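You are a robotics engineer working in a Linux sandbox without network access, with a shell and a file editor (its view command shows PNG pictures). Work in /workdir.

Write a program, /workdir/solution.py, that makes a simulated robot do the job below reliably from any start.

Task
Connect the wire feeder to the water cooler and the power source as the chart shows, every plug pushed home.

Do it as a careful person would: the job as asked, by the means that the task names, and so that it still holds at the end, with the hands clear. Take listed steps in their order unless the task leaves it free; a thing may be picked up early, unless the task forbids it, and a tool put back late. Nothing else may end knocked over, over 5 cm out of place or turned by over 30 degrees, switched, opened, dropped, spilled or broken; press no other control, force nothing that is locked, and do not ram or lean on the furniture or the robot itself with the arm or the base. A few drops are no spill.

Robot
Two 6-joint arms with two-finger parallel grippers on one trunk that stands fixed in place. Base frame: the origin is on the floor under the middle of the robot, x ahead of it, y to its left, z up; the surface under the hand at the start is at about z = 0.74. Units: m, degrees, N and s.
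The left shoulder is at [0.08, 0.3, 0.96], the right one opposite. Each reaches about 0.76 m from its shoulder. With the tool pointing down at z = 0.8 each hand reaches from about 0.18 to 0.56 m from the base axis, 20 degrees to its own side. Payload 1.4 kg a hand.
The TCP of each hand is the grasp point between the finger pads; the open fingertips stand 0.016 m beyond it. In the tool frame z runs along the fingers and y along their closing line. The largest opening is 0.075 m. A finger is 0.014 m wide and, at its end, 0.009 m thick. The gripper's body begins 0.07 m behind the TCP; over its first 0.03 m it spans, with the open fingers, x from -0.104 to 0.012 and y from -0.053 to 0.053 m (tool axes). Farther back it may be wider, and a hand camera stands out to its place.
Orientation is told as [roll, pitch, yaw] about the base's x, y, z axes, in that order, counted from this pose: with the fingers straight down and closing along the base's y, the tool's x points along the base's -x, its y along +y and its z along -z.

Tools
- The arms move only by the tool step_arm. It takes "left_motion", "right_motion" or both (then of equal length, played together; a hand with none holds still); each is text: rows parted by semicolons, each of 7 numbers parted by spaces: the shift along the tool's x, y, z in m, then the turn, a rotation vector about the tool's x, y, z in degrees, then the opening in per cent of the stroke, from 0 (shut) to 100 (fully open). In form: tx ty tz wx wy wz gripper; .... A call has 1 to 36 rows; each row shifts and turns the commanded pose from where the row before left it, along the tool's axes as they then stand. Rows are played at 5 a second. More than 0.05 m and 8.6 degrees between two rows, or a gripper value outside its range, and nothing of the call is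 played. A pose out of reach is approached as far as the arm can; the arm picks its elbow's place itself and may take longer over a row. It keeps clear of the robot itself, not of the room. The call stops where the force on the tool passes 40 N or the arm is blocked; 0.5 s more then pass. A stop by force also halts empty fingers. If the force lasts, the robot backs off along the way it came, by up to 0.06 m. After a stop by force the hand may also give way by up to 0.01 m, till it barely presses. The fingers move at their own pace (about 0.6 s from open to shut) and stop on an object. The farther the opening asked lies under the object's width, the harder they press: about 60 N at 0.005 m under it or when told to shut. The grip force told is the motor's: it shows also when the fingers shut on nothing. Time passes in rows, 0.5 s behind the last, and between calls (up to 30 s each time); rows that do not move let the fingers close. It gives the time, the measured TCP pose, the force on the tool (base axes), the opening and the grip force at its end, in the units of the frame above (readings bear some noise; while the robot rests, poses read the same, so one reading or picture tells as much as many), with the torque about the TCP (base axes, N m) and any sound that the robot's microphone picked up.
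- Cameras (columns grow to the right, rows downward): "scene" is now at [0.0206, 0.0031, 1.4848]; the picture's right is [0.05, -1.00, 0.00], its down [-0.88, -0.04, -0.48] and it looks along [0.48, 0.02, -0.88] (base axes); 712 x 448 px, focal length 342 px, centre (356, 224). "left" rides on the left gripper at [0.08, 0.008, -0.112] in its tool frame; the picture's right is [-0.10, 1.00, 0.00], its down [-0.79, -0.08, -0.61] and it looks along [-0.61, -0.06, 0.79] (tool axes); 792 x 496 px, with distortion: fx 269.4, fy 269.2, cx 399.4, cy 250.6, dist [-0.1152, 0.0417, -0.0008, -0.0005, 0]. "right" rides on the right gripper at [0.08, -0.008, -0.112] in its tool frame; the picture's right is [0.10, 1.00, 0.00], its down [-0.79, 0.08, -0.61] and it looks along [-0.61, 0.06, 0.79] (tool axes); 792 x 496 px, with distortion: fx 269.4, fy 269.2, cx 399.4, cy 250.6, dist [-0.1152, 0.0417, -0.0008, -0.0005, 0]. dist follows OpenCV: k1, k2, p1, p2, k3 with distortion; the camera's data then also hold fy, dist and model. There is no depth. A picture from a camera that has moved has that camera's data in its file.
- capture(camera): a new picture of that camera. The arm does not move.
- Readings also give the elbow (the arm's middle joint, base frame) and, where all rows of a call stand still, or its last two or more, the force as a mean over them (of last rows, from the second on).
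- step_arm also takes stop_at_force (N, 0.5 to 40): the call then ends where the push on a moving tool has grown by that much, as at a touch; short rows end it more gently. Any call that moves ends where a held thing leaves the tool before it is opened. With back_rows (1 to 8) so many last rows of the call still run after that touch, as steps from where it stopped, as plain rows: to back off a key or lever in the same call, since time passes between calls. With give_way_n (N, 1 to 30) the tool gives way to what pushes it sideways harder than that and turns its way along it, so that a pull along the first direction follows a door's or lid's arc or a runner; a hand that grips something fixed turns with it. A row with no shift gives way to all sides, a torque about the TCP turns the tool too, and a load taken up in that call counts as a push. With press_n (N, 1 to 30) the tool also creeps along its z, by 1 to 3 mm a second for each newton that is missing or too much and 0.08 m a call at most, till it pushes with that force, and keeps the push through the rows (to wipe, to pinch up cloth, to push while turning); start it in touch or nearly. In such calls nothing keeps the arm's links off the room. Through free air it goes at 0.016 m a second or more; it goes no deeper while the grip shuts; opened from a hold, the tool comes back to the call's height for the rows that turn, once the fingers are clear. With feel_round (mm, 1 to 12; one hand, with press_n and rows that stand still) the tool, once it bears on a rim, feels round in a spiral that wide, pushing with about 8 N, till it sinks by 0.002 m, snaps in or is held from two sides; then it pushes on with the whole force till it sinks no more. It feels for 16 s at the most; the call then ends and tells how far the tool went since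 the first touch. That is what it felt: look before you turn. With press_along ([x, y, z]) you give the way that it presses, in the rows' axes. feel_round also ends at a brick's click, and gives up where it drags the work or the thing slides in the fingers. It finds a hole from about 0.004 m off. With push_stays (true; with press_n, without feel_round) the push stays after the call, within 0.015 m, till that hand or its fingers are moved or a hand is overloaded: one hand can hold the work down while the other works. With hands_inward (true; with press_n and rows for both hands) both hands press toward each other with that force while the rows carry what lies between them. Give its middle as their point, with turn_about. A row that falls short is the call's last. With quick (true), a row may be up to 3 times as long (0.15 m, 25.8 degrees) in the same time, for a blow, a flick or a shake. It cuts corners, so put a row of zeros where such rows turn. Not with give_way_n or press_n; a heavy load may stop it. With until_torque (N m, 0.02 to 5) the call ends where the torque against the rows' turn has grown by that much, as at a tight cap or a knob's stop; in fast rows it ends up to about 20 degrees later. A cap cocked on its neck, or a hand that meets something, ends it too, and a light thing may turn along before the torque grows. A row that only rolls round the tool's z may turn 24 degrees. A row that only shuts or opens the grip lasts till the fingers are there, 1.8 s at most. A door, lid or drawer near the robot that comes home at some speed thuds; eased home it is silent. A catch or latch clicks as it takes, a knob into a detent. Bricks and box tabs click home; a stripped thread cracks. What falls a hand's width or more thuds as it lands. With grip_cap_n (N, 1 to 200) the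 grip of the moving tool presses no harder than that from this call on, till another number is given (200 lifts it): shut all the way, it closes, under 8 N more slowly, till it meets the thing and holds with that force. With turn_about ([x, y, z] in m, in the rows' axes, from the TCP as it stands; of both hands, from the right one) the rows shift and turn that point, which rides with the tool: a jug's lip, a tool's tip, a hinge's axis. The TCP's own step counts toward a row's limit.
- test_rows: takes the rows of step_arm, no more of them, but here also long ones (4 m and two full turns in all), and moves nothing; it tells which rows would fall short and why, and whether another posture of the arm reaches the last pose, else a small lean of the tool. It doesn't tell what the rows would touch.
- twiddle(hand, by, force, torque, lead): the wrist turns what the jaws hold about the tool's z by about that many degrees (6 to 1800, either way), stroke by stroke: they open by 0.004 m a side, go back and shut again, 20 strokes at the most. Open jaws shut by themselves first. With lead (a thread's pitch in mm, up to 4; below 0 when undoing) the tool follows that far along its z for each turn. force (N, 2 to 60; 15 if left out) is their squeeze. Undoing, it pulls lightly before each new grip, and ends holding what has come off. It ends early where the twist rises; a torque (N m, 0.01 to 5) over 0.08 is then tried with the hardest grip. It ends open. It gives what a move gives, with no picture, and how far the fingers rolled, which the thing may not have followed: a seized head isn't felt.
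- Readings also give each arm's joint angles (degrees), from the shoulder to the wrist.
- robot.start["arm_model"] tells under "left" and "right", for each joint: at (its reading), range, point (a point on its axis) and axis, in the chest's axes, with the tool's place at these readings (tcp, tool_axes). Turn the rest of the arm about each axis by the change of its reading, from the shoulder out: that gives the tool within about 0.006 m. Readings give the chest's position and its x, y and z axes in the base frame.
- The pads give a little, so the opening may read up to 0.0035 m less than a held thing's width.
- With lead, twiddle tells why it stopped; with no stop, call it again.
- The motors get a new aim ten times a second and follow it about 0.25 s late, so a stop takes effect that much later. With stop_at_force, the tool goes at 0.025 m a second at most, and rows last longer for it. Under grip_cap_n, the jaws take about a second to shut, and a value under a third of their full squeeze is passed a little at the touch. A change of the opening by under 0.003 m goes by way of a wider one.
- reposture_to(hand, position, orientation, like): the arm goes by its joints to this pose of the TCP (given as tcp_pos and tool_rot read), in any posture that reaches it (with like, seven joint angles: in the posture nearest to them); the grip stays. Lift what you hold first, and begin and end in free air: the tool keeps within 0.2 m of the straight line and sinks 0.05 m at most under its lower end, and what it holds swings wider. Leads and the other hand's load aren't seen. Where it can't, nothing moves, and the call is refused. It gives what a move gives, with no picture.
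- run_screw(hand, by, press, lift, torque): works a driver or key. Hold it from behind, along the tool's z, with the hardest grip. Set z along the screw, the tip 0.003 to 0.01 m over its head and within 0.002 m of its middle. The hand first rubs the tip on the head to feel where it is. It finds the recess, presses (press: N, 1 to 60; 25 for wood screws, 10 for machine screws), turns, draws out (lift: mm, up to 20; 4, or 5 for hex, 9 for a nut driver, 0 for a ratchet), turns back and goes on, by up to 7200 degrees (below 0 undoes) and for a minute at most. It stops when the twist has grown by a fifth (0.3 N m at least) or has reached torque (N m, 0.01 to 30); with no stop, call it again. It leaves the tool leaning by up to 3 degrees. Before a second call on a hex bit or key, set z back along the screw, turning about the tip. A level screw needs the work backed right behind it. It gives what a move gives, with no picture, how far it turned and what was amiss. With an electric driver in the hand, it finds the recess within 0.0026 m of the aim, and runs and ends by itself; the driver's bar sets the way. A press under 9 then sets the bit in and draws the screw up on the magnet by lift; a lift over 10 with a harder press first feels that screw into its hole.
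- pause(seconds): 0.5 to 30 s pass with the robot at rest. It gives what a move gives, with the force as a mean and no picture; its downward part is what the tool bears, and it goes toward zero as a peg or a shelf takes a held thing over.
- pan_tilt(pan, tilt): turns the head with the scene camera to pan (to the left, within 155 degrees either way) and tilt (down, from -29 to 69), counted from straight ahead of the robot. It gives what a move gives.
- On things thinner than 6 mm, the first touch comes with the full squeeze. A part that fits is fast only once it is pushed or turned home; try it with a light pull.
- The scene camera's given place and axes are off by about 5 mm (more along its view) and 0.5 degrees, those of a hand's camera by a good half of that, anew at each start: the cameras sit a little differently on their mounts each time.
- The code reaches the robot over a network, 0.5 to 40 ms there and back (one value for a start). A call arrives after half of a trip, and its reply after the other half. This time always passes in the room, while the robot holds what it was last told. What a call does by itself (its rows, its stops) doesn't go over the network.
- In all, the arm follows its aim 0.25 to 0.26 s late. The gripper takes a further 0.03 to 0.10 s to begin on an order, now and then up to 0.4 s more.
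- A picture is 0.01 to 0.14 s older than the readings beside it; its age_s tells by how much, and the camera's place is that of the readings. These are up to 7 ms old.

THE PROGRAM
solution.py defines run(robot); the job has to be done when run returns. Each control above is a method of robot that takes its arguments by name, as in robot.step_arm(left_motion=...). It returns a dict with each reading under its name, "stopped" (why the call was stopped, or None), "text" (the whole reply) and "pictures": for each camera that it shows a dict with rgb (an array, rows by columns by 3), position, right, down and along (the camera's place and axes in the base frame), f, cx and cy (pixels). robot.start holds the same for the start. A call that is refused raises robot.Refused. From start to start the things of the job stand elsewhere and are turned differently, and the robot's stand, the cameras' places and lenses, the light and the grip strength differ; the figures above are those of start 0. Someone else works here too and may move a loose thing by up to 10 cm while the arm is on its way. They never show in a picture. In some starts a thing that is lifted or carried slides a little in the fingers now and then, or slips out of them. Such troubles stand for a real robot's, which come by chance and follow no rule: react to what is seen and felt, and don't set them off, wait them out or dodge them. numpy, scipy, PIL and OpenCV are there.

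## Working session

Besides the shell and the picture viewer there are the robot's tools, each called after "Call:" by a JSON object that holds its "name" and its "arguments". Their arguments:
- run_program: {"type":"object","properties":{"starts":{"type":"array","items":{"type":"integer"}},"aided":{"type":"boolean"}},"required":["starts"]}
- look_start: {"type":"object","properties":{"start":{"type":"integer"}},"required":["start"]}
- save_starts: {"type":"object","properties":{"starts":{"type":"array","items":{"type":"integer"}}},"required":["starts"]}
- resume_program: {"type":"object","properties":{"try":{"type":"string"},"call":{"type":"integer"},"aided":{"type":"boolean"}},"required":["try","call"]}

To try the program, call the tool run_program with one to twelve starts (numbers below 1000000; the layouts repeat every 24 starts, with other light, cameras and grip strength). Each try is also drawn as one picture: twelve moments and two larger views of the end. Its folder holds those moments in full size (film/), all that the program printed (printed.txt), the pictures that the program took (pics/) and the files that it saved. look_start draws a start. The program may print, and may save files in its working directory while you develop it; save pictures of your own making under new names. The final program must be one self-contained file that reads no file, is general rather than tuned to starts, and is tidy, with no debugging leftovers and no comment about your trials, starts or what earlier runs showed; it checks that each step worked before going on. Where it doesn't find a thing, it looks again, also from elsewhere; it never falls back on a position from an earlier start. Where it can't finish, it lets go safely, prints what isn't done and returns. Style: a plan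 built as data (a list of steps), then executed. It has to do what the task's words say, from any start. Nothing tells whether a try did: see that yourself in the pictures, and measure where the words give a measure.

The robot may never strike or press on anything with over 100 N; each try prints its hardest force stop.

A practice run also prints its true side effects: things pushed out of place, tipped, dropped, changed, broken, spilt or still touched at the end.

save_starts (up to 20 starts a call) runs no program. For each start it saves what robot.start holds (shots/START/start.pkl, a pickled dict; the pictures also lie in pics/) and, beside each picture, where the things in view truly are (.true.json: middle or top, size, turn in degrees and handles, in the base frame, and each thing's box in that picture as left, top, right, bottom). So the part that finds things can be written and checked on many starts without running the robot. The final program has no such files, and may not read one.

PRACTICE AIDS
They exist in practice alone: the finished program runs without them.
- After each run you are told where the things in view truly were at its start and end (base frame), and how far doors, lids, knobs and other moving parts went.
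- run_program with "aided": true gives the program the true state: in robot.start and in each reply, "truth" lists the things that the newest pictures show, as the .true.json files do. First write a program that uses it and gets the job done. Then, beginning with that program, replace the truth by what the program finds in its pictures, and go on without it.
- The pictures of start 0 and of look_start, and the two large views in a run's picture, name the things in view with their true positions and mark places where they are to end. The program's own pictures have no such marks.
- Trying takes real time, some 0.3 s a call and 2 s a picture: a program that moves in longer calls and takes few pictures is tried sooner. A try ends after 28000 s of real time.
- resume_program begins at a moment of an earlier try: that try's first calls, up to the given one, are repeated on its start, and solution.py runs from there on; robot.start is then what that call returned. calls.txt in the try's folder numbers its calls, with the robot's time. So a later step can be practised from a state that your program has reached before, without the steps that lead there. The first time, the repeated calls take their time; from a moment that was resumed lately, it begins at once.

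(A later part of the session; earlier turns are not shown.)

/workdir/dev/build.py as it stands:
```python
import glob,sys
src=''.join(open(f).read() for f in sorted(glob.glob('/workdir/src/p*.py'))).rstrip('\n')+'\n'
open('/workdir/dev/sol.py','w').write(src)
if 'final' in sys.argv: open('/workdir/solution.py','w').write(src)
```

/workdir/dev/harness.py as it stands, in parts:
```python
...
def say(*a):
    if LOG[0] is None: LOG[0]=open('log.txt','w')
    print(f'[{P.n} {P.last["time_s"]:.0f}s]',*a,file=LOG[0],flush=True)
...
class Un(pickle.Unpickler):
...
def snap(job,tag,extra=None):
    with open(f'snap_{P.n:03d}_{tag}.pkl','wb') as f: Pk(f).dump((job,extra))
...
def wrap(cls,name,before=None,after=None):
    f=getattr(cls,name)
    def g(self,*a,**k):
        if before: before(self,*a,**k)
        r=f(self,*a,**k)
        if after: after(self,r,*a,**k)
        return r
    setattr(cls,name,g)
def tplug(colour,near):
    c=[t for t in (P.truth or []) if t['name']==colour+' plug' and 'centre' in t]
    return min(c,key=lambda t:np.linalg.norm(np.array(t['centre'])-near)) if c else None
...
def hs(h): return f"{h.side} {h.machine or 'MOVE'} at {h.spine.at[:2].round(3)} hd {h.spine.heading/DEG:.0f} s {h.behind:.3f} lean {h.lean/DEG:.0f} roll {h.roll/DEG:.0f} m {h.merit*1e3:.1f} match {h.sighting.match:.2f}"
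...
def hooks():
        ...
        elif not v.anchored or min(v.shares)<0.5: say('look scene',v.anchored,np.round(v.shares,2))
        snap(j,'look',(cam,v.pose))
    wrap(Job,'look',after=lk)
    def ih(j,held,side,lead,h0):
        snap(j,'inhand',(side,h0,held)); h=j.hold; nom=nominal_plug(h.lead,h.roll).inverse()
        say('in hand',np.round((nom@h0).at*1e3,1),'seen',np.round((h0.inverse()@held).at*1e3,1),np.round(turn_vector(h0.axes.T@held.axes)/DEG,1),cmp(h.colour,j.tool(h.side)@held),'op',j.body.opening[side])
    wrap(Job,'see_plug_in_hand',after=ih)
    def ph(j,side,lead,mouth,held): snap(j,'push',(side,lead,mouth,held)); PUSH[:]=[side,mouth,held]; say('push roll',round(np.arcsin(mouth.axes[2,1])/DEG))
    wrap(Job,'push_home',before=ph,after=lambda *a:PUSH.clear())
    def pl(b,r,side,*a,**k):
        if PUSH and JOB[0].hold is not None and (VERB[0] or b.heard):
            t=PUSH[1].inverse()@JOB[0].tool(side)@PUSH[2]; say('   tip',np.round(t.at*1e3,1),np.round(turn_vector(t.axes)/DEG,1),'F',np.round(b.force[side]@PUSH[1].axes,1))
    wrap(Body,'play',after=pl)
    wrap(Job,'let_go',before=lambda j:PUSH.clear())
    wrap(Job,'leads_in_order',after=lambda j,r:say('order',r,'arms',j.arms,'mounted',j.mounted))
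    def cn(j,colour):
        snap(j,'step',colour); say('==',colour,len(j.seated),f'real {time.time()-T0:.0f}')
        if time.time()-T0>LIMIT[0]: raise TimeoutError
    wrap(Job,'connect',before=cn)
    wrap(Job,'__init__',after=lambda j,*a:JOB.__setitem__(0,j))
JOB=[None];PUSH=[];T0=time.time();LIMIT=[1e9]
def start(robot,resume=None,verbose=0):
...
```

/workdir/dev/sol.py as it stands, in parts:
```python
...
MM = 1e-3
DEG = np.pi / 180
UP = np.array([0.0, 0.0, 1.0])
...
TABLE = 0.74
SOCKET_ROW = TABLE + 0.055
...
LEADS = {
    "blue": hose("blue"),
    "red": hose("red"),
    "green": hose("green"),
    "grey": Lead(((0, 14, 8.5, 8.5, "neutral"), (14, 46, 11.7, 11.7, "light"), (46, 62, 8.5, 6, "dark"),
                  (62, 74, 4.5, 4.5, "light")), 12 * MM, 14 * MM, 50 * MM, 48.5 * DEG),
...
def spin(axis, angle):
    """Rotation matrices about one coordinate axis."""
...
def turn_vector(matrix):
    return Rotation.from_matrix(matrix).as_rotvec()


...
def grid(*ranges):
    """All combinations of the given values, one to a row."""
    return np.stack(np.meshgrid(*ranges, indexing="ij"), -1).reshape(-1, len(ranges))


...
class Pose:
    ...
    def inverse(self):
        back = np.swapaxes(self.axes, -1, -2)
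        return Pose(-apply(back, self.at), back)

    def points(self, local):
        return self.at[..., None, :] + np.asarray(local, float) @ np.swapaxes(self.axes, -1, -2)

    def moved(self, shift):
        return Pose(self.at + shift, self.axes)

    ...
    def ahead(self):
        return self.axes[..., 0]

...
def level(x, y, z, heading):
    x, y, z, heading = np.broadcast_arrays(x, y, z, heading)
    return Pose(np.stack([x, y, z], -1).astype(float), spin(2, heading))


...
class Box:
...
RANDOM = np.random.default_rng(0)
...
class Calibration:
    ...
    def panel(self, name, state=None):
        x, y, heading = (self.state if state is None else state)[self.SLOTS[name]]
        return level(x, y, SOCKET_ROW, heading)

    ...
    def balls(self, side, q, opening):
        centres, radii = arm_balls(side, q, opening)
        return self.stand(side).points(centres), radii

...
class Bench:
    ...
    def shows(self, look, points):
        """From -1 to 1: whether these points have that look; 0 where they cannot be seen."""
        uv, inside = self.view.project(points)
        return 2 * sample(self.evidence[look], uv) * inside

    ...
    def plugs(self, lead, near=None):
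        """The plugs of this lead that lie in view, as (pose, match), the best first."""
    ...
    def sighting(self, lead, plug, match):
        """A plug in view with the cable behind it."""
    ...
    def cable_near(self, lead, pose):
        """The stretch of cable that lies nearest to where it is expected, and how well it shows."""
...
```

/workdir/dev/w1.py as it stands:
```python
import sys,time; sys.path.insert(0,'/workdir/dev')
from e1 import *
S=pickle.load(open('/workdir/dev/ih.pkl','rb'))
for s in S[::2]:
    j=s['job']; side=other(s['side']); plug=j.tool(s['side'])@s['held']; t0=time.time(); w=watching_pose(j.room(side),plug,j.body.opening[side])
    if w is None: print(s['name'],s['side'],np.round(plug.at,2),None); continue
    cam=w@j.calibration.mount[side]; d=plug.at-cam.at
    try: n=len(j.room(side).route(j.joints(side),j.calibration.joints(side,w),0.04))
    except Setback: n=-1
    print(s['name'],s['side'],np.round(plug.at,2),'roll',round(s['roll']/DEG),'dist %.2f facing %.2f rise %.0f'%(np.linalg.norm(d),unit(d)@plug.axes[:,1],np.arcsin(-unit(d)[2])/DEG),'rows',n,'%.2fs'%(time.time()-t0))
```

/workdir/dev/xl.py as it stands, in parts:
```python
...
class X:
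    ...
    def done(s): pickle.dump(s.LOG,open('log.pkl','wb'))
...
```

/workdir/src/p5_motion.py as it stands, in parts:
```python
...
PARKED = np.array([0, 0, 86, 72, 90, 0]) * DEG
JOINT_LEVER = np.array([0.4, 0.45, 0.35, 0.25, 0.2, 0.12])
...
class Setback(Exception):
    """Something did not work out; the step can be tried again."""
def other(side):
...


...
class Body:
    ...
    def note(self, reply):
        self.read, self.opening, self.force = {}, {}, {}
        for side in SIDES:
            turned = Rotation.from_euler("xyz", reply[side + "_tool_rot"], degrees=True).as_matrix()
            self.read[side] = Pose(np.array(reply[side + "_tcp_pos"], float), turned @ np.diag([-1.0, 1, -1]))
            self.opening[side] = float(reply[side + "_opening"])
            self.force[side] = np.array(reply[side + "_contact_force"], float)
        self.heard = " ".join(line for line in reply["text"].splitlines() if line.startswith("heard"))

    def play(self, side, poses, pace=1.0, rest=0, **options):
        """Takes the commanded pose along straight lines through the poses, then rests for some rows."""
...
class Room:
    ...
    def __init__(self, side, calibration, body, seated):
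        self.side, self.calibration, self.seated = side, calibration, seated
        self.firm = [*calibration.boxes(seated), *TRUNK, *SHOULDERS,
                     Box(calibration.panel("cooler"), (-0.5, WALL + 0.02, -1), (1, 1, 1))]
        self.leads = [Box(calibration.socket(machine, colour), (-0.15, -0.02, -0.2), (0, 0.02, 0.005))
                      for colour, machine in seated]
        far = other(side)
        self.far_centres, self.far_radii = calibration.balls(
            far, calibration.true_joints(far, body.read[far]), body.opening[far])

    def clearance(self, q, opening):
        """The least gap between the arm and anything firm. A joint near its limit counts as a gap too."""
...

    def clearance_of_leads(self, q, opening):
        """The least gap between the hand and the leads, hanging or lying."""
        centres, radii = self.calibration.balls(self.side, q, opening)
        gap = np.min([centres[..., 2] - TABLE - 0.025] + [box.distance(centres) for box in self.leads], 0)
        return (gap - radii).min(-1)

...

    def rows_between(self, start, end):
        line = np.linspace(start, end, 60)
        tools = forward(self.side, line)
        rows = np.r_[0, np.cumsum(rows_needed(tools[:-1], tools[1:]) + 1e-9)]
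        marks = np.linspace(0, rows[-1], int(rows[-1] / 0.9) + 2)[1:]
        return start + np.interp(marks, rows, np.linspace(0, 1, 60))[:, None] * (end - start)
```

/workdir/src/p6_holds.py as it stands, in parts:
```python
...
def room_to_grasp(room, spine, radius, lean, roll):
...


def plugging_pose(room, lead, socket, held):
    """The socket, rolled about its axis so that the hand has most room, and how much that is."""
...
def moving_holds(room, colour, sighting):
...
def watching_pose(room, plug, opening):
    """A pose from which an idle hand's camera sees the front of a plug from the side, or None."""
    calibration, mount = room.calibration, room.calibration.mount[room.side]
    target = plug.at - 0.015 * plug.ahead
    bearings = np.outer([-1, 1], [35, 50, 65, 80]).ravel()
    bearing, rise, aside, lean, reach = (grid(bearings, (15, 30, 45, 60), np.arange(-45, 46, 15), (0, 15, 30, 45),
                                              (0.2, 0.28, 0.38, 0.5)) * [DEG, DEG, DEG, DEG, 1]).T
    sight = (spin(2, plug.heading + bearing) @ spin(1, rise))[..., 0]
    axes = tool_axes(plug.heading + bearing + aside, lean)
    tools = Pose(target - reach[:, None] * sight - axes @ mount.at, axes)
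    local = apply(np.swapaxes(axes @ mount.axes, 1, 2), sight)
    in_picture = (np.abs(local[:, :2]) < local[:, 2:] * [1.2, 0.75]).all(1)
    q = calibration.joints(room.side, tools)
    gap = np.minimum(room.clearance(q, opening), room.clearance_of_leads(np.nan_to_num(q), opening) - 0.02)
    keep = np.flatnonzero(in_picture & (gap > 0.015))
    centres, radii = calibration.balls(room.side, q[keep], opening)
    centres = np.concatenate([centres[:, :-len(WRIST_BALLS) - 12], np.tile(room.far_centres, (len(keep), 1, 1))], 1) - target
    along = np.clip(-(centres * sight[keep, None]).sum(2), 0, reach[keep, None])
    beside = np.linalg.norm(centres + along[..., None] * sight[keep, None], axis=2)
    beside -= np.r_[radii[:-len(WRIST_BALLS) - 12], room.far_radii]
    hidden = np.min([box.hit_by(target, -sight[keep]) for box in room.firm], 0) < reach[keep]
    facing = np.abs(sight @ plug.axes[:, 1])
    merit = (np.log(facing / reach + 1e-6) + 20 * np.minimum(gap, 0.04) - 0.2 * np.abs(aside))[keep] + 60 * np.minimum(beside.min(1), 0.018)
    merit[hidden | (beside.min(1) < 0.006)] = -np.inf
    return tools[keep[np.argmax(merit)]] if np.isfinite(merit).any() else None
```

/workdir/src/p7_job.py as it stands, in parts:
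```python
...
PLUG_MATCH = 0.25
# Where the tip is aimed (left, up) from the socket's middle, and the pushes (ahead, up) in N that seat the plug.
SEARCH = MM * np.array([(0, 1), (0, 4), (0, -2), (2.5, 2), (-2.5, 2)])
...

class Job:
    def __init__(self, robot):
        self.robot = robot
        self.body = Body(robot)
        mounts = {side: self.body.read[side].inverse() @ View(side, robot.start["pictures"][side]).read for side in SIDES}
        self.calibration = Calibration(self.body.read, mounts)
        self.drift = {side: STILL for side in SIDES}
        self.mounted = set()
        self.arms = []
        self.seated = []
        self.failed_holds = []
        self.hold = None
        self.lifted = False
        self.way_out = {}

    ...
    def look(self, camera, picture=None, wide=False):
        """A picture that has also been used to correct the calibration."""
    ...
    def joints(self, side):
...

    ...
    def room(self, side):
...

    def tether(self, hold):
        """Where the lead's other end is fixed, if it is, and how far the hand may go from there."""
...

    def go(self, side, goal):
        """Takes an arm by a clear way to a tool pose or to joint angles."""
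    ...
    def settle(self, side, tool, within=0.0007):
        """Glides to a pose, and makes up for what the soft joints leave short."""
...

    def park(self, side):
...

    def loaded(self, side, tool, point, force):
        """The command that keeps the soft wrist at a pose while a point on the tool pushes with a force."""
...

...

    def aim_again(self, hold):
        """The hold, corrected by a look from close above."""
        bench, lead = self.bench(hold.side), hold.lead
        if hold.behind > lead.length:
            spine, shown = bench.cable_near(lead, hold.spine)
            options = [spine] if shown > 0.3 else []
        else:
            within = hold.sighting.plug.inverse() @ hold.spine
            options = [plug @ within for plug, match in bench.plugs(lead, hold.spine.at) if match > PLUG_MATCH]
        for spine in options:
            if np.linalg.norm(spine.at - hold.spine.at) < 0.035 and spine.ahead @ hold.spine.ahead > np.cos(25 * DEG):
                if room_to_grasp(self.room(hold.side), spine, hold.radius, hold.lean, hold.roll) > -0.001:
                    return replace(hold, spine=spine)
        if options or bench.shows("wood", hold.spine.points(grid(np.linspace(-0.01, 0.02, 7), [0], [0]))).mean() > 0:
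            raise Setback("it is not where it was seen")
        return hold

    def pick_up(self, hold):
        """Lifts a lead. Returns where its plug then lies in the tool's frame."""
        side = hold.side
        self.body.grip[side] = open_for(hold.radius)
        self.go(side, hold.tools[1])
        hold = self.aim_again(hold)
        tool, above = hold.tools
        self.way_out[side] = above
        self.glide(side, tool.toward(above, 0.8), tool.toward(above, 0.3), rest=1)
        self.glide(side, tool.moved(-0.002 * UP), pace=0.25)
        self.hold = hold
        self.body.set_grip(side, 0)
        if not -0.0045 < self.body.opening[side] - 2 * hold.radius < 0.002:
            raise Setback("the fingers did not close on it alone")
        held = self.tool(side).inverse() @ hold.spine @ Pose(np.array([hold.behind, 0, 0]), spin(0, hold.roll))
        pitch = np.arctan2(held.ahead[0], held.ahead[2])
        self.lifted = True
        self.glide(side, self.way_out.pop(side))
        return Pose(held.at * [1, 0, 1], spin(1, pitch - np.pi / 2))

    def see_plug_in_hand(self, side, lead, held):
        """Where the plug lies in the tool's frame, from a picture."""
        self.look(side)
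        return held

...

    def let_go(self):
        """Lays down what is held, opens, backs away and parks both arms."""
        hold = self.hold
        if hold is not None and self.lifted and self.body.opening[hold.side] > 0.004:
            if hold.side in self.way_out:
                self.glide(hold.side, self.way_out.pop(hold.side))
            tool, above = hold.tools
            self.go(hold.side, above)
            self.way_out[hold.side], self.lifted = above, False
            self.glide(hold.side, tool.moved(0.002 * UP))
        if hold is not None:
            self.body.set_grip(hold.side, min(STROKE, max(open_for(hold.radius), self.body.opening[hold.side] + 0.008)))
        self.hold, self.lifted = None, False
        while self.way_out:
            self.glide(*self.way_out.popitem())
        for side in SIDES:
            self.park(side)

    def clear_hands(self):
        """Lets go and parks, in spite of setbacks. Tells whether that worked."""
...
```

```bash
cd /workdir; python3 - <<'E'
p='src/p5_motion.py'; s=open(p).read()
s=s.replace('''        self.robot = robot
        self.note(robot.start)
''','''        self.robot = robot
        self.popped = False
        self.note(robot.start)
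''')
s=s.replace('''if line.startswith("heard"))
''','''if line.startswith("heard"))
        self.popped |= "pop" in self.heard
''')
s=s.replace('''        self.leads = [Box(calibration.socket(machine, colour), (-0.15, -0.02, -0.2), (0, 0.02, 0.005))
                      for colour, machine in seated]
''','''        self.leads = []
        for colour, machine in seated:
            socket = calibration.socket(machine, colour)
            ends = socket.inverse().points([calibration.socket(name, c).at for c, name in seated if c == colour])[:, 1] / 2
            self.leads.append(Box(socket, (-0.22, min(ends.min(), 0) - 0.02, -0.2), (0, max(ends.max(), 0) + 0.02, 0.005)))
''')
a=s.index('    def clearance_of_leads'); b=s.index('    def rows_between')
s=s[:a]+'''    def clearance_of_leads(self, q, opening, tip=None):
        """The least gap between the leads, hanging or lying, and the hand or the lead that it carries."""
        def gap(points):
            return np.min([points[..., 2] - TABLE - 0.025] + [box.distance(points) for box in self.leads], 0)

        centres, radii = self.calibration.balls(self.side, q, opening)
        least = (gap(centres) - radii).min(-1)
        return least if tip is None else np.minimum(least, gap(self.calibration.tool(self.side, q).points([tip]))[..., 0] - 0.04)

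    def route(self, start, goal, opening, tip=None, tether=None):
        """Joint angles, a row apart, along a clear way that rises out of the leads and sinks among them upright.

        The tip of a held plug (tool frame) is kept clear too. A tether (place, length) keeps the tool near that place.
        """
        def gaps(q):
            known = np.nan_to_num(q)
            tools = self.calibration.tool(self.side, known)
            firm = self.clearance(q, opening)
            if tip is not None:
                tips = tools.points([tip])[:, 0]
                firm = np.min([firm, tips[:, 2] - TABLE] + [box.distance(tips) - 0.008 for box in self.firm], 0)
            slack = np.ones(len(q)) if tether is None else tether[1] - np.linalg.norm(tools.at - tether[0], axis=-1)
            return np.stack([firm, self.clearance_of_leads(known, opening, tip) + 0.01, slack], -1)

        def climb_out(q):
            """The way straight up from these joint angles, as far as it is clear and is needed."""
            line = self.calibration.joints(self.side, self.calibration.tool(self.side, q).moved(np.arange(15)[:, None] * 0.01 * UP))
            gap = gaps(line)
            fine = (gap >= np.minimum(gap[0] - 0.003, 0.012))[:, ::2].all(1) & np.r_[True, gap[:-1, 1] < 0.02]
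            return np.vstack([q, line[1:np.argmin(np.r_[fine, False])][::-4][::-1]])

        rise, descent = climb_out(start), climb_out(goal)[::-1]
        corners = np.vstack([rise, self.detour(rise[-1], descent[0], gaps), descent])
        return np.vstack([self.rows_between(a, b) for a, b in zip(corners[:-1], corners[1:])])

    def detour(self, start, goal, gaps):
        """Corners between two sets of joint angles that keep the gaps open; at a pinch, all but that to the leads."""
        def distance(a, b):
            return np.linalg.norm((a - b) * JOINT_LEVER, axis=-1)

        ends = np.array([start, goal])
        at_ends = gaps(ends)

        def clear(q, kinds):
            wanted = np.minimum((at_ends + 0.1 * distance(q[:, None], ends)[..., None]).min(1) - 0.003, 0.02)
            return (gaps(q) >= wanted - [0, 0.007, 0])[:, kinds].all(1)

        for kinds in (slice(None), slice(None, None, 2)):
            share = RANDOM.uniform(size=(300, 1))
            vias = start + share * (goal - start)
            vias += RANDOM.uniform(0, 0.8, (300, 1)) ** 2 * (PARKED - vias) * [0, 1, 1, 1, 0, 0]
            vias += RANDOM.uniform(0.01, 0.06, (300, 1)) * RANDOM.normal(size=(300, 6)) / JOINT_LEVER
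            nodes = np.vstack([ends, vias[clear(vias, kinds)][:70]])
            cost = distance(nodes[:, None], nodes) + 0.02
            checked = set()
            for _ in range(250):
                onward = dijkstra(cost, indices=1, return_predecessors=True)[1]
                if onward[0] < 0:
                    break
                chain = [0]
                while chain[-1] != 1:
                    chain.append(onward[chain[-1]])
                for a, b in set(zip(chain[:-1], chain[1:])) - checked:
                    if not clear(np.linspace(nodes[a], nodes[b], int(cost[a, b] / 0.015) + 2), kinds).all():
                        cost[a, b] = cost[b, a] = np.inf
                        break
                    checked.add((a, b))
                else:
                    return nodes[chain[1:-1]]
        raise Setback(f"the {self.side} arm has no clear way")

'''+s[b:]
open(p,'w').write(s)

p='src/p6_holds.py'; s=open(p).read()
s=s.replace('for box in room.firm], 0) < reach[keep]','for box in room.firm + room.leads], 0) < reach[keep]')
open(p,'w').write(s)

p='src/p7_job.py'; s=open(p).read()
a=s.index('# Where the tip is aimed'); b=s.index('class Job')
s=s[:a]+'''FEELS = 16
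TOUCH, NUDGE, PUSHES = 4, 8, (13, 19, 25, 31)  # newtons


'''+s[b:]
a=s.index('    def aim_again'); b=s.index('    def pick_up')
s=s[:a]+'''    def aim_again(self, hold):
        """The hold, corrected sideways by a look from close behind."""
        bench, lead = self.bench(hold.side), hold.lead
        if hold.behind > lead.length:
            spine, shown = bench.cable_near(lead, hold.spine)
            options = [spine] if shown > 0.3 else []
        else:
            within = hold.sighting.plug.inverse() @ hold.spine
            options = [plug @ within for plug, match in bench.plugs(lead, hold.spine.at) if match > PLUG_MATCH]
        for spine in options:
            along, aside, _ = (spine.inverse() @ hold.spine).at
            if abs(along) < 0.03 and abs(aside) < 0.012 and spine.ahead @ hold.spine.ahead > np.cos(20 * DEG):
                spine = spine.moved(along * spine.ahead)
                if room_to_grasp(self.room(hold.side), spine, hold.radius, hold.lean, hold.roll) > -0.001:
                    return replace(hold, spine=spine)
        if options or bench.shows("wood", hold.spine.points(grid(np.linspace(-0.01, 0.02, 7), [0], [0]))).mean() > 0:
            raise Setback("it is not where it was seen")
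        return hold

'''+s[b:]
a=s.index('    def see_plug_in_hand'); b=s.index('    def let_go')
s=s[:a]+'''    def watch(self, side, plug):
        """A picture of a plug from the side, taken by that hand, or None."""
        tool = watching_pose(self.room(side), plug, self.body.opening[side])
        if tool is None:
            return None
        self.go(side, tool)
        view = self.look(side)
        return view if view.anchored else None

    def see_plug_in_hand(self, side, lead, held):
        """Where the plug lies in the tool's frame, from a picture."""
        self.look(side)
        view = self.watch(other(side), self.tool(side) @ held)
        return held

    def plug_in(self, held):
        hold = self.hold
        side, colour, lead = hold.side, hold.colour, hold.lead
        mouth, _ = plugging_pose(self.room(side), lead, self.calibration.socket(hold.machine, colour), held)
        self.go(side, mouth.moved(0.008 * UP - 0.028 * mouth.ahead) @ held.inverse())
        held = self.see_plug_in_hand(side, lead, held)
        self.park(other(side))
        mouth, _ = plugging_pose(self.room(side), lead, self.calibration.socket(hold.machine, colour), held)
        self.way_out[side] = mouth.moved(-0.03 * mouth.ahead) @ held.inverse()
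        self.push_home(side, lead, mouth, held)
        self.seated.append((colour, hold.machine))
        self.lifted = False
        self.way_out[side] = self.tool(side).moved(0.035 * mouth.axes[:, 2] - 0.02 * mouth.ahead)

    def push_home(self, side, lead, mouth, held):
        """Feels for the socket with the plug's tip and pushes the plug in till it clicks."""
        frame = level(*mouth.at, mouth.heading)
        deeper = np.array([0.002, 0, 0])

        def tool_at(place):
            return mouth.moved(frame.axes @ place) @ held.inverse()

        def press(place, force):
            """Aims the tip at a place in the socket's frame, bearing on with a force. Returns where it gets to."""
            self.body.play(side, [self.loaded(side, tool_at(place + wind_up), held.at, force * mouth.ahead) @ lag], pace=0.15)
            return (frame.inverse() @ self.tool(side) @ held).at

        self.settle(side, tool_at([-0.006, 0, 0]))
        lag, wind_up = self.body.read[side].inverse() @ self.body.aim[side], np.zeros(3)
        spots = MM * grid([0], np.arange(-7, 7.1, 0.5), np.arange(-7, 9.1, 0.5))
        chance = np.exp(-0.5 * np.square((spots - 0.0005 * UP) / 0.0022).sum(1))
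        face = 0.0015
        for _ in range(FEELS):
            aim = spots[np.argmax(chance)] + [face, 0, 0] + deeper
            tip = touched = press(aim, TOUCH)
            wind_up += (aim - tip) * [0, 1, 1]
            last = face = min(face, tip[0])
            while last + 0.0007 < tip[0] < face + 0.005:
                last, tip = tip[0], press(tip + deeper, NUDGE)
            if tip[0] >= face + 0.005:
                break
            near = np.square(spots - tip)[:, 1:].sum(1)
            chance *= 1 - 0.9 * np.exp(-near / 0.0015 ** 2)
            if touched[0] > face + 0.0007:
                chance *= 0.1 + np.exp(-near / 0.0025 ** 2)
        else:
            press(tip - 3 * deeper, 0)
            raise Setback("the plug did not find the socket")
        entry = tip
        for force in PUSHES:
            if "snap" not in self.body.heard:
                tip = press([tip[0], *entry[1:]] + deeper, force)
        if "snap" in self.body.heard:
            press(tip, 0)
            return
        for pull in (4, 10, 16, 22):
            if tip[0] > face:
                tip = press(tip - 3 * deeper, -pull)
        raise Setback("the plug did not click home")

'''+s[b:]
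open(p,'w').write(s)
p='dev/harness.py'; s=open(p).read()
s=s.replace("""    def ph(j,""","""    def wt(j,v,side,plug):
        if v is None: say('NO WATCH')
        else: snap(j,'watch',(side,v.pose,plug))
    wrap(Job,'watch',after=wt)
    def ph(j,""")
s=s.replace("""say('   tip',np.round(t.at*1e3,1),np.round(turn_vector(t.axes)/DEG,1),'F',np.round(b.force[side]@PUSH[1].axes,1))""","""TIPS.append('(%.1f %.1f %.1f %.0fN)'%(*((JOB[0].tool(side)@PUSH[2]).at-PUSH[1].at)@spin(2,PUSH[1].heading)*1e3,-b.force[side]@PUSH[1].ahead))""")
s=s.replace("""    wrap(Job,'push_home',before=ph,after=lambda *a:PUSH.clear())""","""    def done(*a):
        if TIPS: say('   tips',''.join(TIPS))
        PUSH.clear(); TIPS.clear()
    wrap(Job,'push_home',before=ph,after=done)""")
s=s.replace("wrap(Job,'let_go',before=lambda j:PUSH.clear())","wrap(Job,'let_go',before=done)").replace("JOB=[None];","JOB=[None];TIPS=[];")
open(p,'w').write(s)
E
python3 dev/build.py; cat > dev/x3.py <<'E'
import harness as H
from harness import *
def by_truth(job,side,lead,held):
    job.look(side); pl=job.tool(side)@held; job.watch(other(side),pl); c=pl.at-pl.ahead*lead.length/2; t=tplug(job.hold.colour,c)
    e=(np.array(t['centre'])-c)@job.tool(side).axes; say('truth',np.round((np.array(t['centre'])-c)@pl.axes*1e3,1),t['tilt'])
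    e=e-held.ahead*(e@held.ahead)*0.0
    return held.moved(e*[1,0,1])
def prelay(job,colour):
    lead=LEADS[colour]; bench=job.bench('scene'); F=job.calibration.panel('feeder'); rooms={s:job.room(s) for s in job.arms}
    S=[bench.sighting(lead,p,m) for p,m in bench.plugs(lead) if m>PLUG_MATCH]; s=min(S,key=lambda s:(F.inverse()@s.plug).at[1])
    hold=max([h for h in moving_holds(rooms['right'],colour,s) if h.behind<lead.length and h.spine.ahead@s.plug.ahead>0],key=lambda h:h.merit)
    tgt=F@level(-0.09,-0.53,hold.spine.at[2]-SOCKET_ROW,-70*DEG); say('prelay',hs(hold),room_to_grasp(rooms['right'],tgt,hold.radius,hold.lean,hold.roll))
    try: job.pick_up(hold); job.hold=replace(job.hold,spine=tgt)
    except Setback as e: say('!!',e)
    job.clear_hands()
def run(robot):
    Job.see_plug_in_hand=by_truth; sol.TRIES=3; Job.prelay=prelay
    tk=Job.takers
    Job.takers=lambda j,rooms,c:[t for t in tk(j,rooms,c) if t[1]=='feeder' or (c,'feeder') in j.seated]
    sol.make_plan=lambda colours:[('connect','green')]*2+[('connect','grey')]*2+[('prelay','black')]+[('connect','black')]*2
    H.run(robot,1,1100)
E
cat > solution.py <<'E'
import sys; sys.path.insert(0,'/workdir/dev')
import x3
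def run(robot): x3.run(robot)
E
python3 dev/w1.py 2>&1 | tail -4
```

```text
17s4:173 right [ 0.5  -0.41  0.83] roll 44 dist 0.51 facing -0.90 rise 30 rows 11 1.39s
17s5:67 right [ 0.47 -0.32  0.82] roll -5 dist 0.39 facing -0.83 rise 15 rows 16 1.34s
17s7:19 left [0.52 0.26 0.83] roll 0 dist 0.28 facing 0.94 rise 15 rows 17 1.24s
17s7:123 left [ 0.5  -0.08  0.83] roll -2 dist 0.38 facing 0.87 rise 30 rows 12 1.44s
```

Call:
{"name": "run_program", "arguments": {"starts": [1,2,5,7,9,13], "aided": true}}

```text
start 1: the program ran to its end; ended at 302 s after 160 calls; force stops 1, the hardest at 40 N; side effects: hook black lead a on the floor; hook black lead b on the floor; picture: runs/018_start1/film.png
truly, at the start (base frame, m): blue hose middle [0.431, 0.104, 0.746]; blue plug middle [0.42, 0.352, 0.749], turned -179.0 degrees; blue plug middle [0.441, -0.144, 0.749], turned 178.0 degrees; red hose middle [0.346, 0.027, 0.746]; red plug middle [0.358, 0.274, 0.749], turned 175.0 degrees; red plug middle [0.334, -0.221, 0.749], turned 176.0 degrees; green hose middle [0.359, -0.133, 0.746]; green plug middle [0.366, 0.115, 0.749], turned 8.0 degrees; green plug middle [0.351, -0.382, 0.749], turned 178.0 degrees; grey lead middle [0.301, -0.054, 0.746]; grey plug middle [0.305, 0.197, 0.752], turned 180.0 degrees; grey plug middle [0.301, -0.305, 0.752], turned 0.0 degrees; black lead middle [0.235, 0.0, 0.748]; black plug middle [0.241, 0.26, 0.753], turned -2.0 degrees; black plug middle [0.229, -0.261, 0.753], turned 179.0 degrees; water cooler middle [0.61, 0.25, 0.861], turned -90.0 degrees
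truly, at the end (base frame, m): blue hose middle [0.431, 0.104, 0.746]; blue plug middle [0.42, 0.352, 0.749], turned -179.0 degrees; blue plug middle [0.441, -0.144, 0.749], turned 178.0 degrees; red hose middle [0.348, 0.034, 0.746]; red plug middle [0.358, 0.282, 0.749], turned 179.0 degrees; red plug middle [0.335, -0.214, 0.749], turned 177.0 degrees; green hose middle [0.362, -0.118, 0.778]; green plug middle [0.493, -0.014, 0.795], turned 48.0 degrees; green plug middle [0.476, -0.23, 0.795], turned -94.0 degrees; grey lead middle [0.356, -0.175, 0.835]; grey plug middle [0.488, -0.069, 0.855], turned 137.0 degrees; grey plug middle [0.471, -0.292, 0.854], turned -93.0 degrees; black lead middle [0.118, -0.393, 0.008]; black plug middle [-0.142, -0.419, 0.013], turned -85.0 degrees; water cooler middle [0.61, 0.25, 0.861], turned -90.0 degrees; power source middle [0.634, -0.29, 0.871], turned -89.0 degrees
seated 4 missing ['blue/f', 'blue/c', 'red/f', 'red/c', 'black/f', 'black/p'] setbacks 10 real 549 cpu 77

start 2: the program ran to its end; ended at 278 s after 172 calls; force stops 3, the hardest at 44 N; side effects: none; picture: runs/018_start2/film.png
truly, at the start (base frame, m): blue hose middle [0.465, 0.042, 0.746]; blue plug middle [0.466, 0.29, 0.749], turned 2.0 degrees; blue plug middle [0.449, -0.205, 0.749], turned 176.0 degrees; red hose middle [0.342, 0.0, 0.746]; red plug middle [0.368, 0.247, 0.749], turned 169.0 degrees; red plug middle [0.316, -0.247, 0.749], turned 172.0 degrees; green hose middle [0.359, -0.273, 0.746]; green plug middle [0.361, -0.025, 0.749], turned 174.0 degrees; green plug middle [0.357, -0.522, 0.749], turned 178.0 degrees; grey lead middle [0.296, -0.244, 0.746]; grey plug middle [0.3, 0.007, 0.752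], turned 180.0 degrees; grey plug middle [0.295, -0.495, 0.752], turned 0.0 degrees; black lead middle [0.258, -0.119, 0.748]; black plug middle [0.278, 0.142, 0.753], turned -5.0 degrees; black plug middle [0.238, -0.379, 0.753], turned 176.0 degrees; water cooler middle [0.602, 0.133, 0.861], turned -89.0 degrees
truly, at the end (base frame, m): blue hose middle [0.465, 0.042, 0.746]; blue plug middle [0.466, 0.29, 0.749], turned 2.0 degrees; blue plug middle [0.449, -0.205, 0.749], turned 176.0 degrees; red hose middle [0.343, 0.007, 0.746]; red plug middle [0.368, 0.254, 0.749], turned -8.0 degrees; red plug middle [0.317, -0.239, 0.749], turned 173.0 degrees; green hose middle [0.349, -0.221, 0.778]; green plug middle [0.466, -0.115, 0.794], turned 60.0 degrees; green plug middle [0.477, -0.339, 0.795], turned -99.0 degrees; grey lead middle [0.303, -0.293, 0.786]; grey plug middle [0.46, -0.17, 0.855], turned -87.0 degrees; grey plug middle [0.282, -0.52, 0.752], turned -167.0 degrees; black lead middle [0.257, -0.119, 0.748]; black plug middle [0.278, 0.142, 0.753], turned -4.0 degrees; black plug middle [0.237, -0.379, 0.753], turned 176.0 degrees; power source middle [0.625, -0.42, 0.871], turned -97.0 degrees
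n run
    try: sol.run(P)
         ~~~~~~~^^^
  File "/workdir/dev/sol.py", line 1664, in run
    getattr(job, action)(*details)
    ~~~~~~~~~~~~~~~~~~~~^^^^^^^^^^
  File "/workdir/dev/x3.py", line 11, in prelay
    hold=max([h for h in moving_holds(rooms['right'],colour,s) if h.behind<lead.length and h.spine.ahead@s.plug.ahead>0],key=lambda h:h.merit)
ValueError: max() iterable argument is empty

seated 3 missing ['blue/f', 'blue/c', 'red/f', 'red/c', 'grey/p', 'black/f', 'black/p'] setbacks 5 real 495 cpu 65

start 5: the program ran to its end; ended at 237 s after 131 calls; force stops 2, the hardest at 40 N; side effects: none; picture: runs/018_start5/film.png
truly, at the start (base frame, m): blue hose middle [0.42, 0.037, 0.748]; blue plug middle [0.403, 0.284, 0.749], turned 4.0 degrees; blue plug middle [0.428, -0.211, 0.749], turned -179.0 degrees; red hose middle [0.317, 0.017, 0.746]; red plug middle [0.308, 0.265, 0.749], turned 177.0 degrees; red plug middle [0.325, -0.231, 0.749], turned -180.0 degrees; green hose middle [0.411, -0.127, 0.746]; green plug middle [0.462, 0.116, 0.749], turned 165.0 degrees; green plug middle [0.38, -0.373, 0.749], turned 176.0 degrees; grey lead middle [0.308, -0.217, 0.746]; grey plug middle [0.293, 0.034, 0.752], turned -176.0 degrees; grey plug middle [0.326, -0.467, 0.752], turned 4.0 degrees; black lead middle [0.248, -0.134, 0.748]; black plug middle [0.248, 0.127, 0.753], turned 0.0 degrees; black plug middle [0.248, -0.395, 0.753], turned -180.0 degrees; water cooler middle [0.607, 0.188, 0.861], turned -91.0 degrees
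truly, at the end (base frame, m): blue hose middle [0.315, -0.022, 0.754]; blue plug middle [0.326, 0.225, 0.749], turned -7.0 degrees; blue plug middle [0.331, -0.267, 0.749], turned -169.0 degrees; red hose middle [0.306, 0.015, 0.746]; red plug middle [0.306, 0.263, 0.749], turned 2.0 degrees; red plug middle [0.308, -0.233, 0.749], turned -176.0 degrees; green hose middle [0.366, -0.152, 0.773]; green plug middle [0.476, -0.065, 0.795], turned 84.0 degrees; green plug middle [0.503, -0.267, 0.795], turned -107.0 degrees; grey lead middle [0.348, -0.209, 0.834]; grey plug middle [0.47, -0.12, 0.855], turned -85.0 degrees; grey plug middle [0.48, -0.324, 0.855], turned -105.0 degrees; black lead middle [0.248, -0.134, 0.748]; black plug middle [0.248, 0.127, 0.753], turned -172.0 degrees; black plug middle [0.248, -0.396, 0.753], turned -180.0 degrees; water cooler middle [0.607, 0.188, 0.861], turned -91.0 degrees
n run
    try: sol.run(P)
         ~~~~~~~^^^
  File "/workdir/dev/sol.py", line 1664, in run
    getattr(job, action)(*details)
    ~~~~~~~~~~~~~~~~~~~~^^^^^^^^^^
  File "/workdir/dev/x3.py", line 11, in prelay
    hold=max([h for h in moving_holds(rooms['right'],colour,s) if h.behind<lead.length and h.spine.ahead@s.plug.ahead>0],key=lambda h:h.merit)
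ValueError: max() iterable argument is empty

seated 4 missing ['blue/f', 'blue/c', 'red/f', 'red/c', 'black/f', 'black/p'] setbacks 3 real 470 cpu 62

start 7: the program ran to its end; ended at 340 s after 195 calls; force stops 1, the hardest at 40 N; side effects: none; picture: runs/018_start7/film.png
truly, at the start (base frame, m): blue hose middle [0.455, 0.242, 0.746]; blue plug middle [0.426, 0.488, 0.749], turned 180.0 degrees; blue plug middle [0.484, -0.005, 0.749], turned -175.0 degrees; red hose middle [0.392, 0.086, 0.746]; red plug middle [0.379, 0.333, 0.749], turned 177.0 degrees; red plug middle [0.404, -0.162, 0.749], turned -179.0 degrees; green hose middle [0.454, -0.12, 0.746]; green plug middle [0.425, 0.127, 0.749], turned -179.0 degrees; green plug middle [0.483, -0.367, 0.749], turned -175.0 degrees; grey lead middle [0.339, -0.104, 0.746]; grey plug middle [0.345, 0.147, 0.752], turned 179.0 degrees; grey plug middle [0.337, -0.355, 0.752], turned -1.0 degrees; black lead middle [0.288, -0.027, 0.748]; black plug middle [0.287, 0.235, 0.753], turned 0.0 degrees; black plug middle [0.288, -0.288, 0.753], turned -180.0 degrees; water cooler middle [0.679, 0.292, 0.861], turned -93.0 degrees
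truly, at the end (base frame, m): blue hose middle [0.455, 0.242, 0.746]; blue plug middle [0.426, 0.488, 0.749], turned 180.0 degrees; blue plug middle [0.484, -0.005, 0.749], turned -175.0 degrees; red hose middle [0.392, 0.086, 0.746]; red plug middle [0.379, 0.333, 0.749], turned 177.0 degrees; red plug middle [0.404, -0.162, 0.749], turned -179.0 degrees; green hose middle [0.399, -0.068, 0.776]; green plug middle [0.527, 0.038, 0.794], turned 79.0 degrees; green plug middle [0.512, -0.184, 0.794], turned -100.0 degrees; grey lead middle [0.401, -0.122, 0.813]; grey plug middle [0.52, -0.016, 0.855], turned 64.0 degrees; grey plug middle [0.509, -0.246, 0.854], turned -95.0 degrees; black lead middle [0.281, -0.119, 0.73]; black plug middle [0.515, -0.072, 0.795], turned -94.0 degrees; water cooler middle [0.679, 0.292, 0.861], turned -93.0 degrees; power source middle [0.672, -0.24, 0.871], turned -88.0 degrees
seated 5 missing ['blue/f', 'blue/c', 'red/f', 'red/c', 'black/p'] setbacks 2 real 605 cpu 79

start 9: the program ran to its end; ended at 327 s after 181 calls; force stops 5, the hardest at 56 N; side effects: none; picture: runs/018_start9/film.png
truly, at the start (base frame, m): blue hose middle [0.403, 0.211, 0.746]; blue plug middle [0.375, 0.458, 0.749], turned -175.0 degrees; blue plug middle [0.43, -0.035, 0.749], turned -178.0 degrees; red hose middle [0.327, 0.077, 0.746]; red plug middle [0.302, 0.323, 0.749], turned -180.0 degrees; red plug middle [0.352, -0.17, 0.749], turned -176.0 degrees; green hose middle [0.371, -0.18, 0.746]; green plug middle [0.371, 0.068, 0.749], turned 174.0 degrees; green plug middle [0.37, -0.429, 0.749], turned 178.0 degrees; grey lead middle [0.3, -0.117, 0.746]; grey plug middle [0.298, 0.134, 0.752], turned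 -179.0 degrees; grey plug middle [0.306, -0.368, 0.752], turned 1.0 degrees; black lead middle [0.247, -0.131, 0.748]; black plug middle [0.246, 0.13, 0.753], turned 0.0 degrees; black plug middle [0.248, -0.392, 0.753], turned -180.0 degrees; water cooler middle [0.61, 0.25, 0.861], turned -90.0 degrees
truly, at the end (base frame, m): blue hose middle [0.403, 0.211, 0.746]; blue plug middle [0.375, 0.458, 0.749], turned -175.0 degrees; blue plug middle [0.43, -0.035, 0.749], turned -178.0 degrees; red hose middle [0.327, 0.086, 0.746]; red plug middle [0.302, 0.333, 0.749], turned -173.0 degrees; red plug middle [0.351, -0.161, 0.749], turned -176.0 degrees; green hose middle [0.366, -0.115, 0.776]; green plug middle [0.475, -0.013, 0.795], turned 81.0 degrees; green plug middle [0.505, -0.227, 0.795], turned -105.0 degrees; grey lead middle [0.317, -0.195, 0.779]; grey plug middle [0.473, -0.069, 0.854], turned 84.0 degrees; grey plug middle [0.266, -0.423, 0.752], turned 180.0 degrees; black lead middle [0.232, -0.127, 0.734]; black plug middle [0.473, -0.124, 0.795], turned 94.0 degrees; water cooler middle [0.61, 0.25, 0.861], turned -90.0 degrees; power source middle [0.643, -0.323, 0.871], turned -103.0 degrees
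seated 4 missing ['blue/f', 'blue/c', 'red/f', 'red/c', 'grey/p', 'black/p'] setbacks 9 real 512 cpu 85

start 13: the program ran to its end; ended at 408 s after 237 calls; force stops 1, the hardest at 45 N; side effects: none; picture: runs/018_start13/film.png
truly, at the start (base frame, m): blue hose middle [0.466, 0.187, 0.746]; blue plug middle [0.467, 0.435, 0.749], turned 173.0 degrees; blue plug middle [0.466, -0.061, 0.749], turned 178.0 degrees; red hose middle [0.375, 0.107, 0.746]; red plug middle [0.383, 0.355, 0.749], turned 173.0 degrees; red plug middle [0.367, -0.141, 0.749], turned 177.0 degrees; green hose middle [0.408, -0.086, 0.746]; green plug middle [0.433, 0.161, 0.749], turned 169.0 degrees; green plug middle [0.382, -0.333, 0.749], turned 173.0 degrees; grey lead middle [0.328, -0.08, 0.746]; grey plug middle [0.324, 0.171, 0.752], turned -179.0 degrees; grey plug middle [0.334, -0.331, 0.752], turned 1.0 degrees; black lead middle [0.286, 0.056, 0.748]; black plug middle [0.294, 0.317, 0.753], turned -2.0 degrees; black plug middle [0.277, -0.205, 0.753], turned 178.0 degrees; water cooler middle [0.646, 0.283, 0.861], turned -88.0 degrees
truly, at the end (base frame, m): blue hose middle [0.466, 0.187, 0.746]; blue plug middle [0.467, 0.435, 0.749], turned 173.0 degrees; blue plug middle [0.466, -0.061, 0.749], turned 178.0 degrees; red hose middle [0.375, 0.107, 0.746]; red plug middle [0.383, 0.355, 0.749], turned 173.0 degrees; red plug middle [0.367, -0.141, 0.749], turned -180.0 degrees; green hose middle [0.297, -0.028, 0.743]; green plug middle [0.525, 0.03, 0.794], turned 71.0 degrees; grey lead middle [0.385, -0.12, 0.813]; grey plug middle [0.516, -0.024, 0.854], turned -84.0 degrees; grey plug middle [0.481, -0.248, 0.855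], turned -97.0 degrees; black lead middle [0.277, -0.048, 0.727]; black plug middle [0.51, -0.078, 0.795], turned -87.0 degrees; power source middle [0.643, -0.263, 0.871], turned -95.0 degrees; water cooler middle [0.646, 0.283, 0.861], turned -88.0 degrees
seated 4 missing ['blue/f', 'blue/c', 'red/f', 'red/c', 'green/p', 'black/p'] setbacks 8 real 724 cpu 89
```

```bash
cd /workdir; ls; wc -l src/*.py; ls dev; ls runs | tail -20
```

```text
dev
pics
runs
shots
solution.py
src
start0
  296 src/p1_model.py
  189 src/p2_view.py
  235 src/p3_calib.py
  228 src/p4_leads.py
  187 src/p5_motion.py
  160 src/p6_holds.py
  369 src/p7_job.py
 1664 total
__pycache__
a.txt
b.txt
ba0.pkl
ba0.py
build.py
c.txt
c1.pkl
c1.py
c2.pkl
c2.py
c2h.pkl
c2h.txt
c2l.pkl
c2s.pkl
c2s.txt
c3.py
c4.py
cam.py
chart.png
d.txt
e1.py
e10.py
e1_013.pkl
e2.pkl
e2.py
e3.py
e3_014_start1.pkl
e3_014_start2.pkl
e3_014_start3.pkl
e3_014_start4.pkl
e4.py
e5.py
e6.py
e7.py
e8.py
e9.py
f0.py
f1.py
f2.py
f3.py
f4.py
fixes1.pkl
g.png
g2.png
grid.py
grid0.png
grid1.png
grid2.png
grid3.png
harness.py
ih.pkl
ih.py
ih2.py
kin.py
last.py
lay.py
mean_left.png
mean_right.png
mount.pkl
sol.py
t1.py
t2.py
t3.py
t4.py
t5.py
trk.py
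views.pkl
w1.py
x1.py
x2.py
x2v.py
x3.py
xl.py
zoom.py
014_start2
014_start3
014_start4
015_start1
015_start2
015_start3
015_start4
015_start5
015_start7
016_start7
017_start1
017_start4
017_start5
017_start7
018_start1
018_start13
018_start2
018_start5
018_start7
018_start9
```

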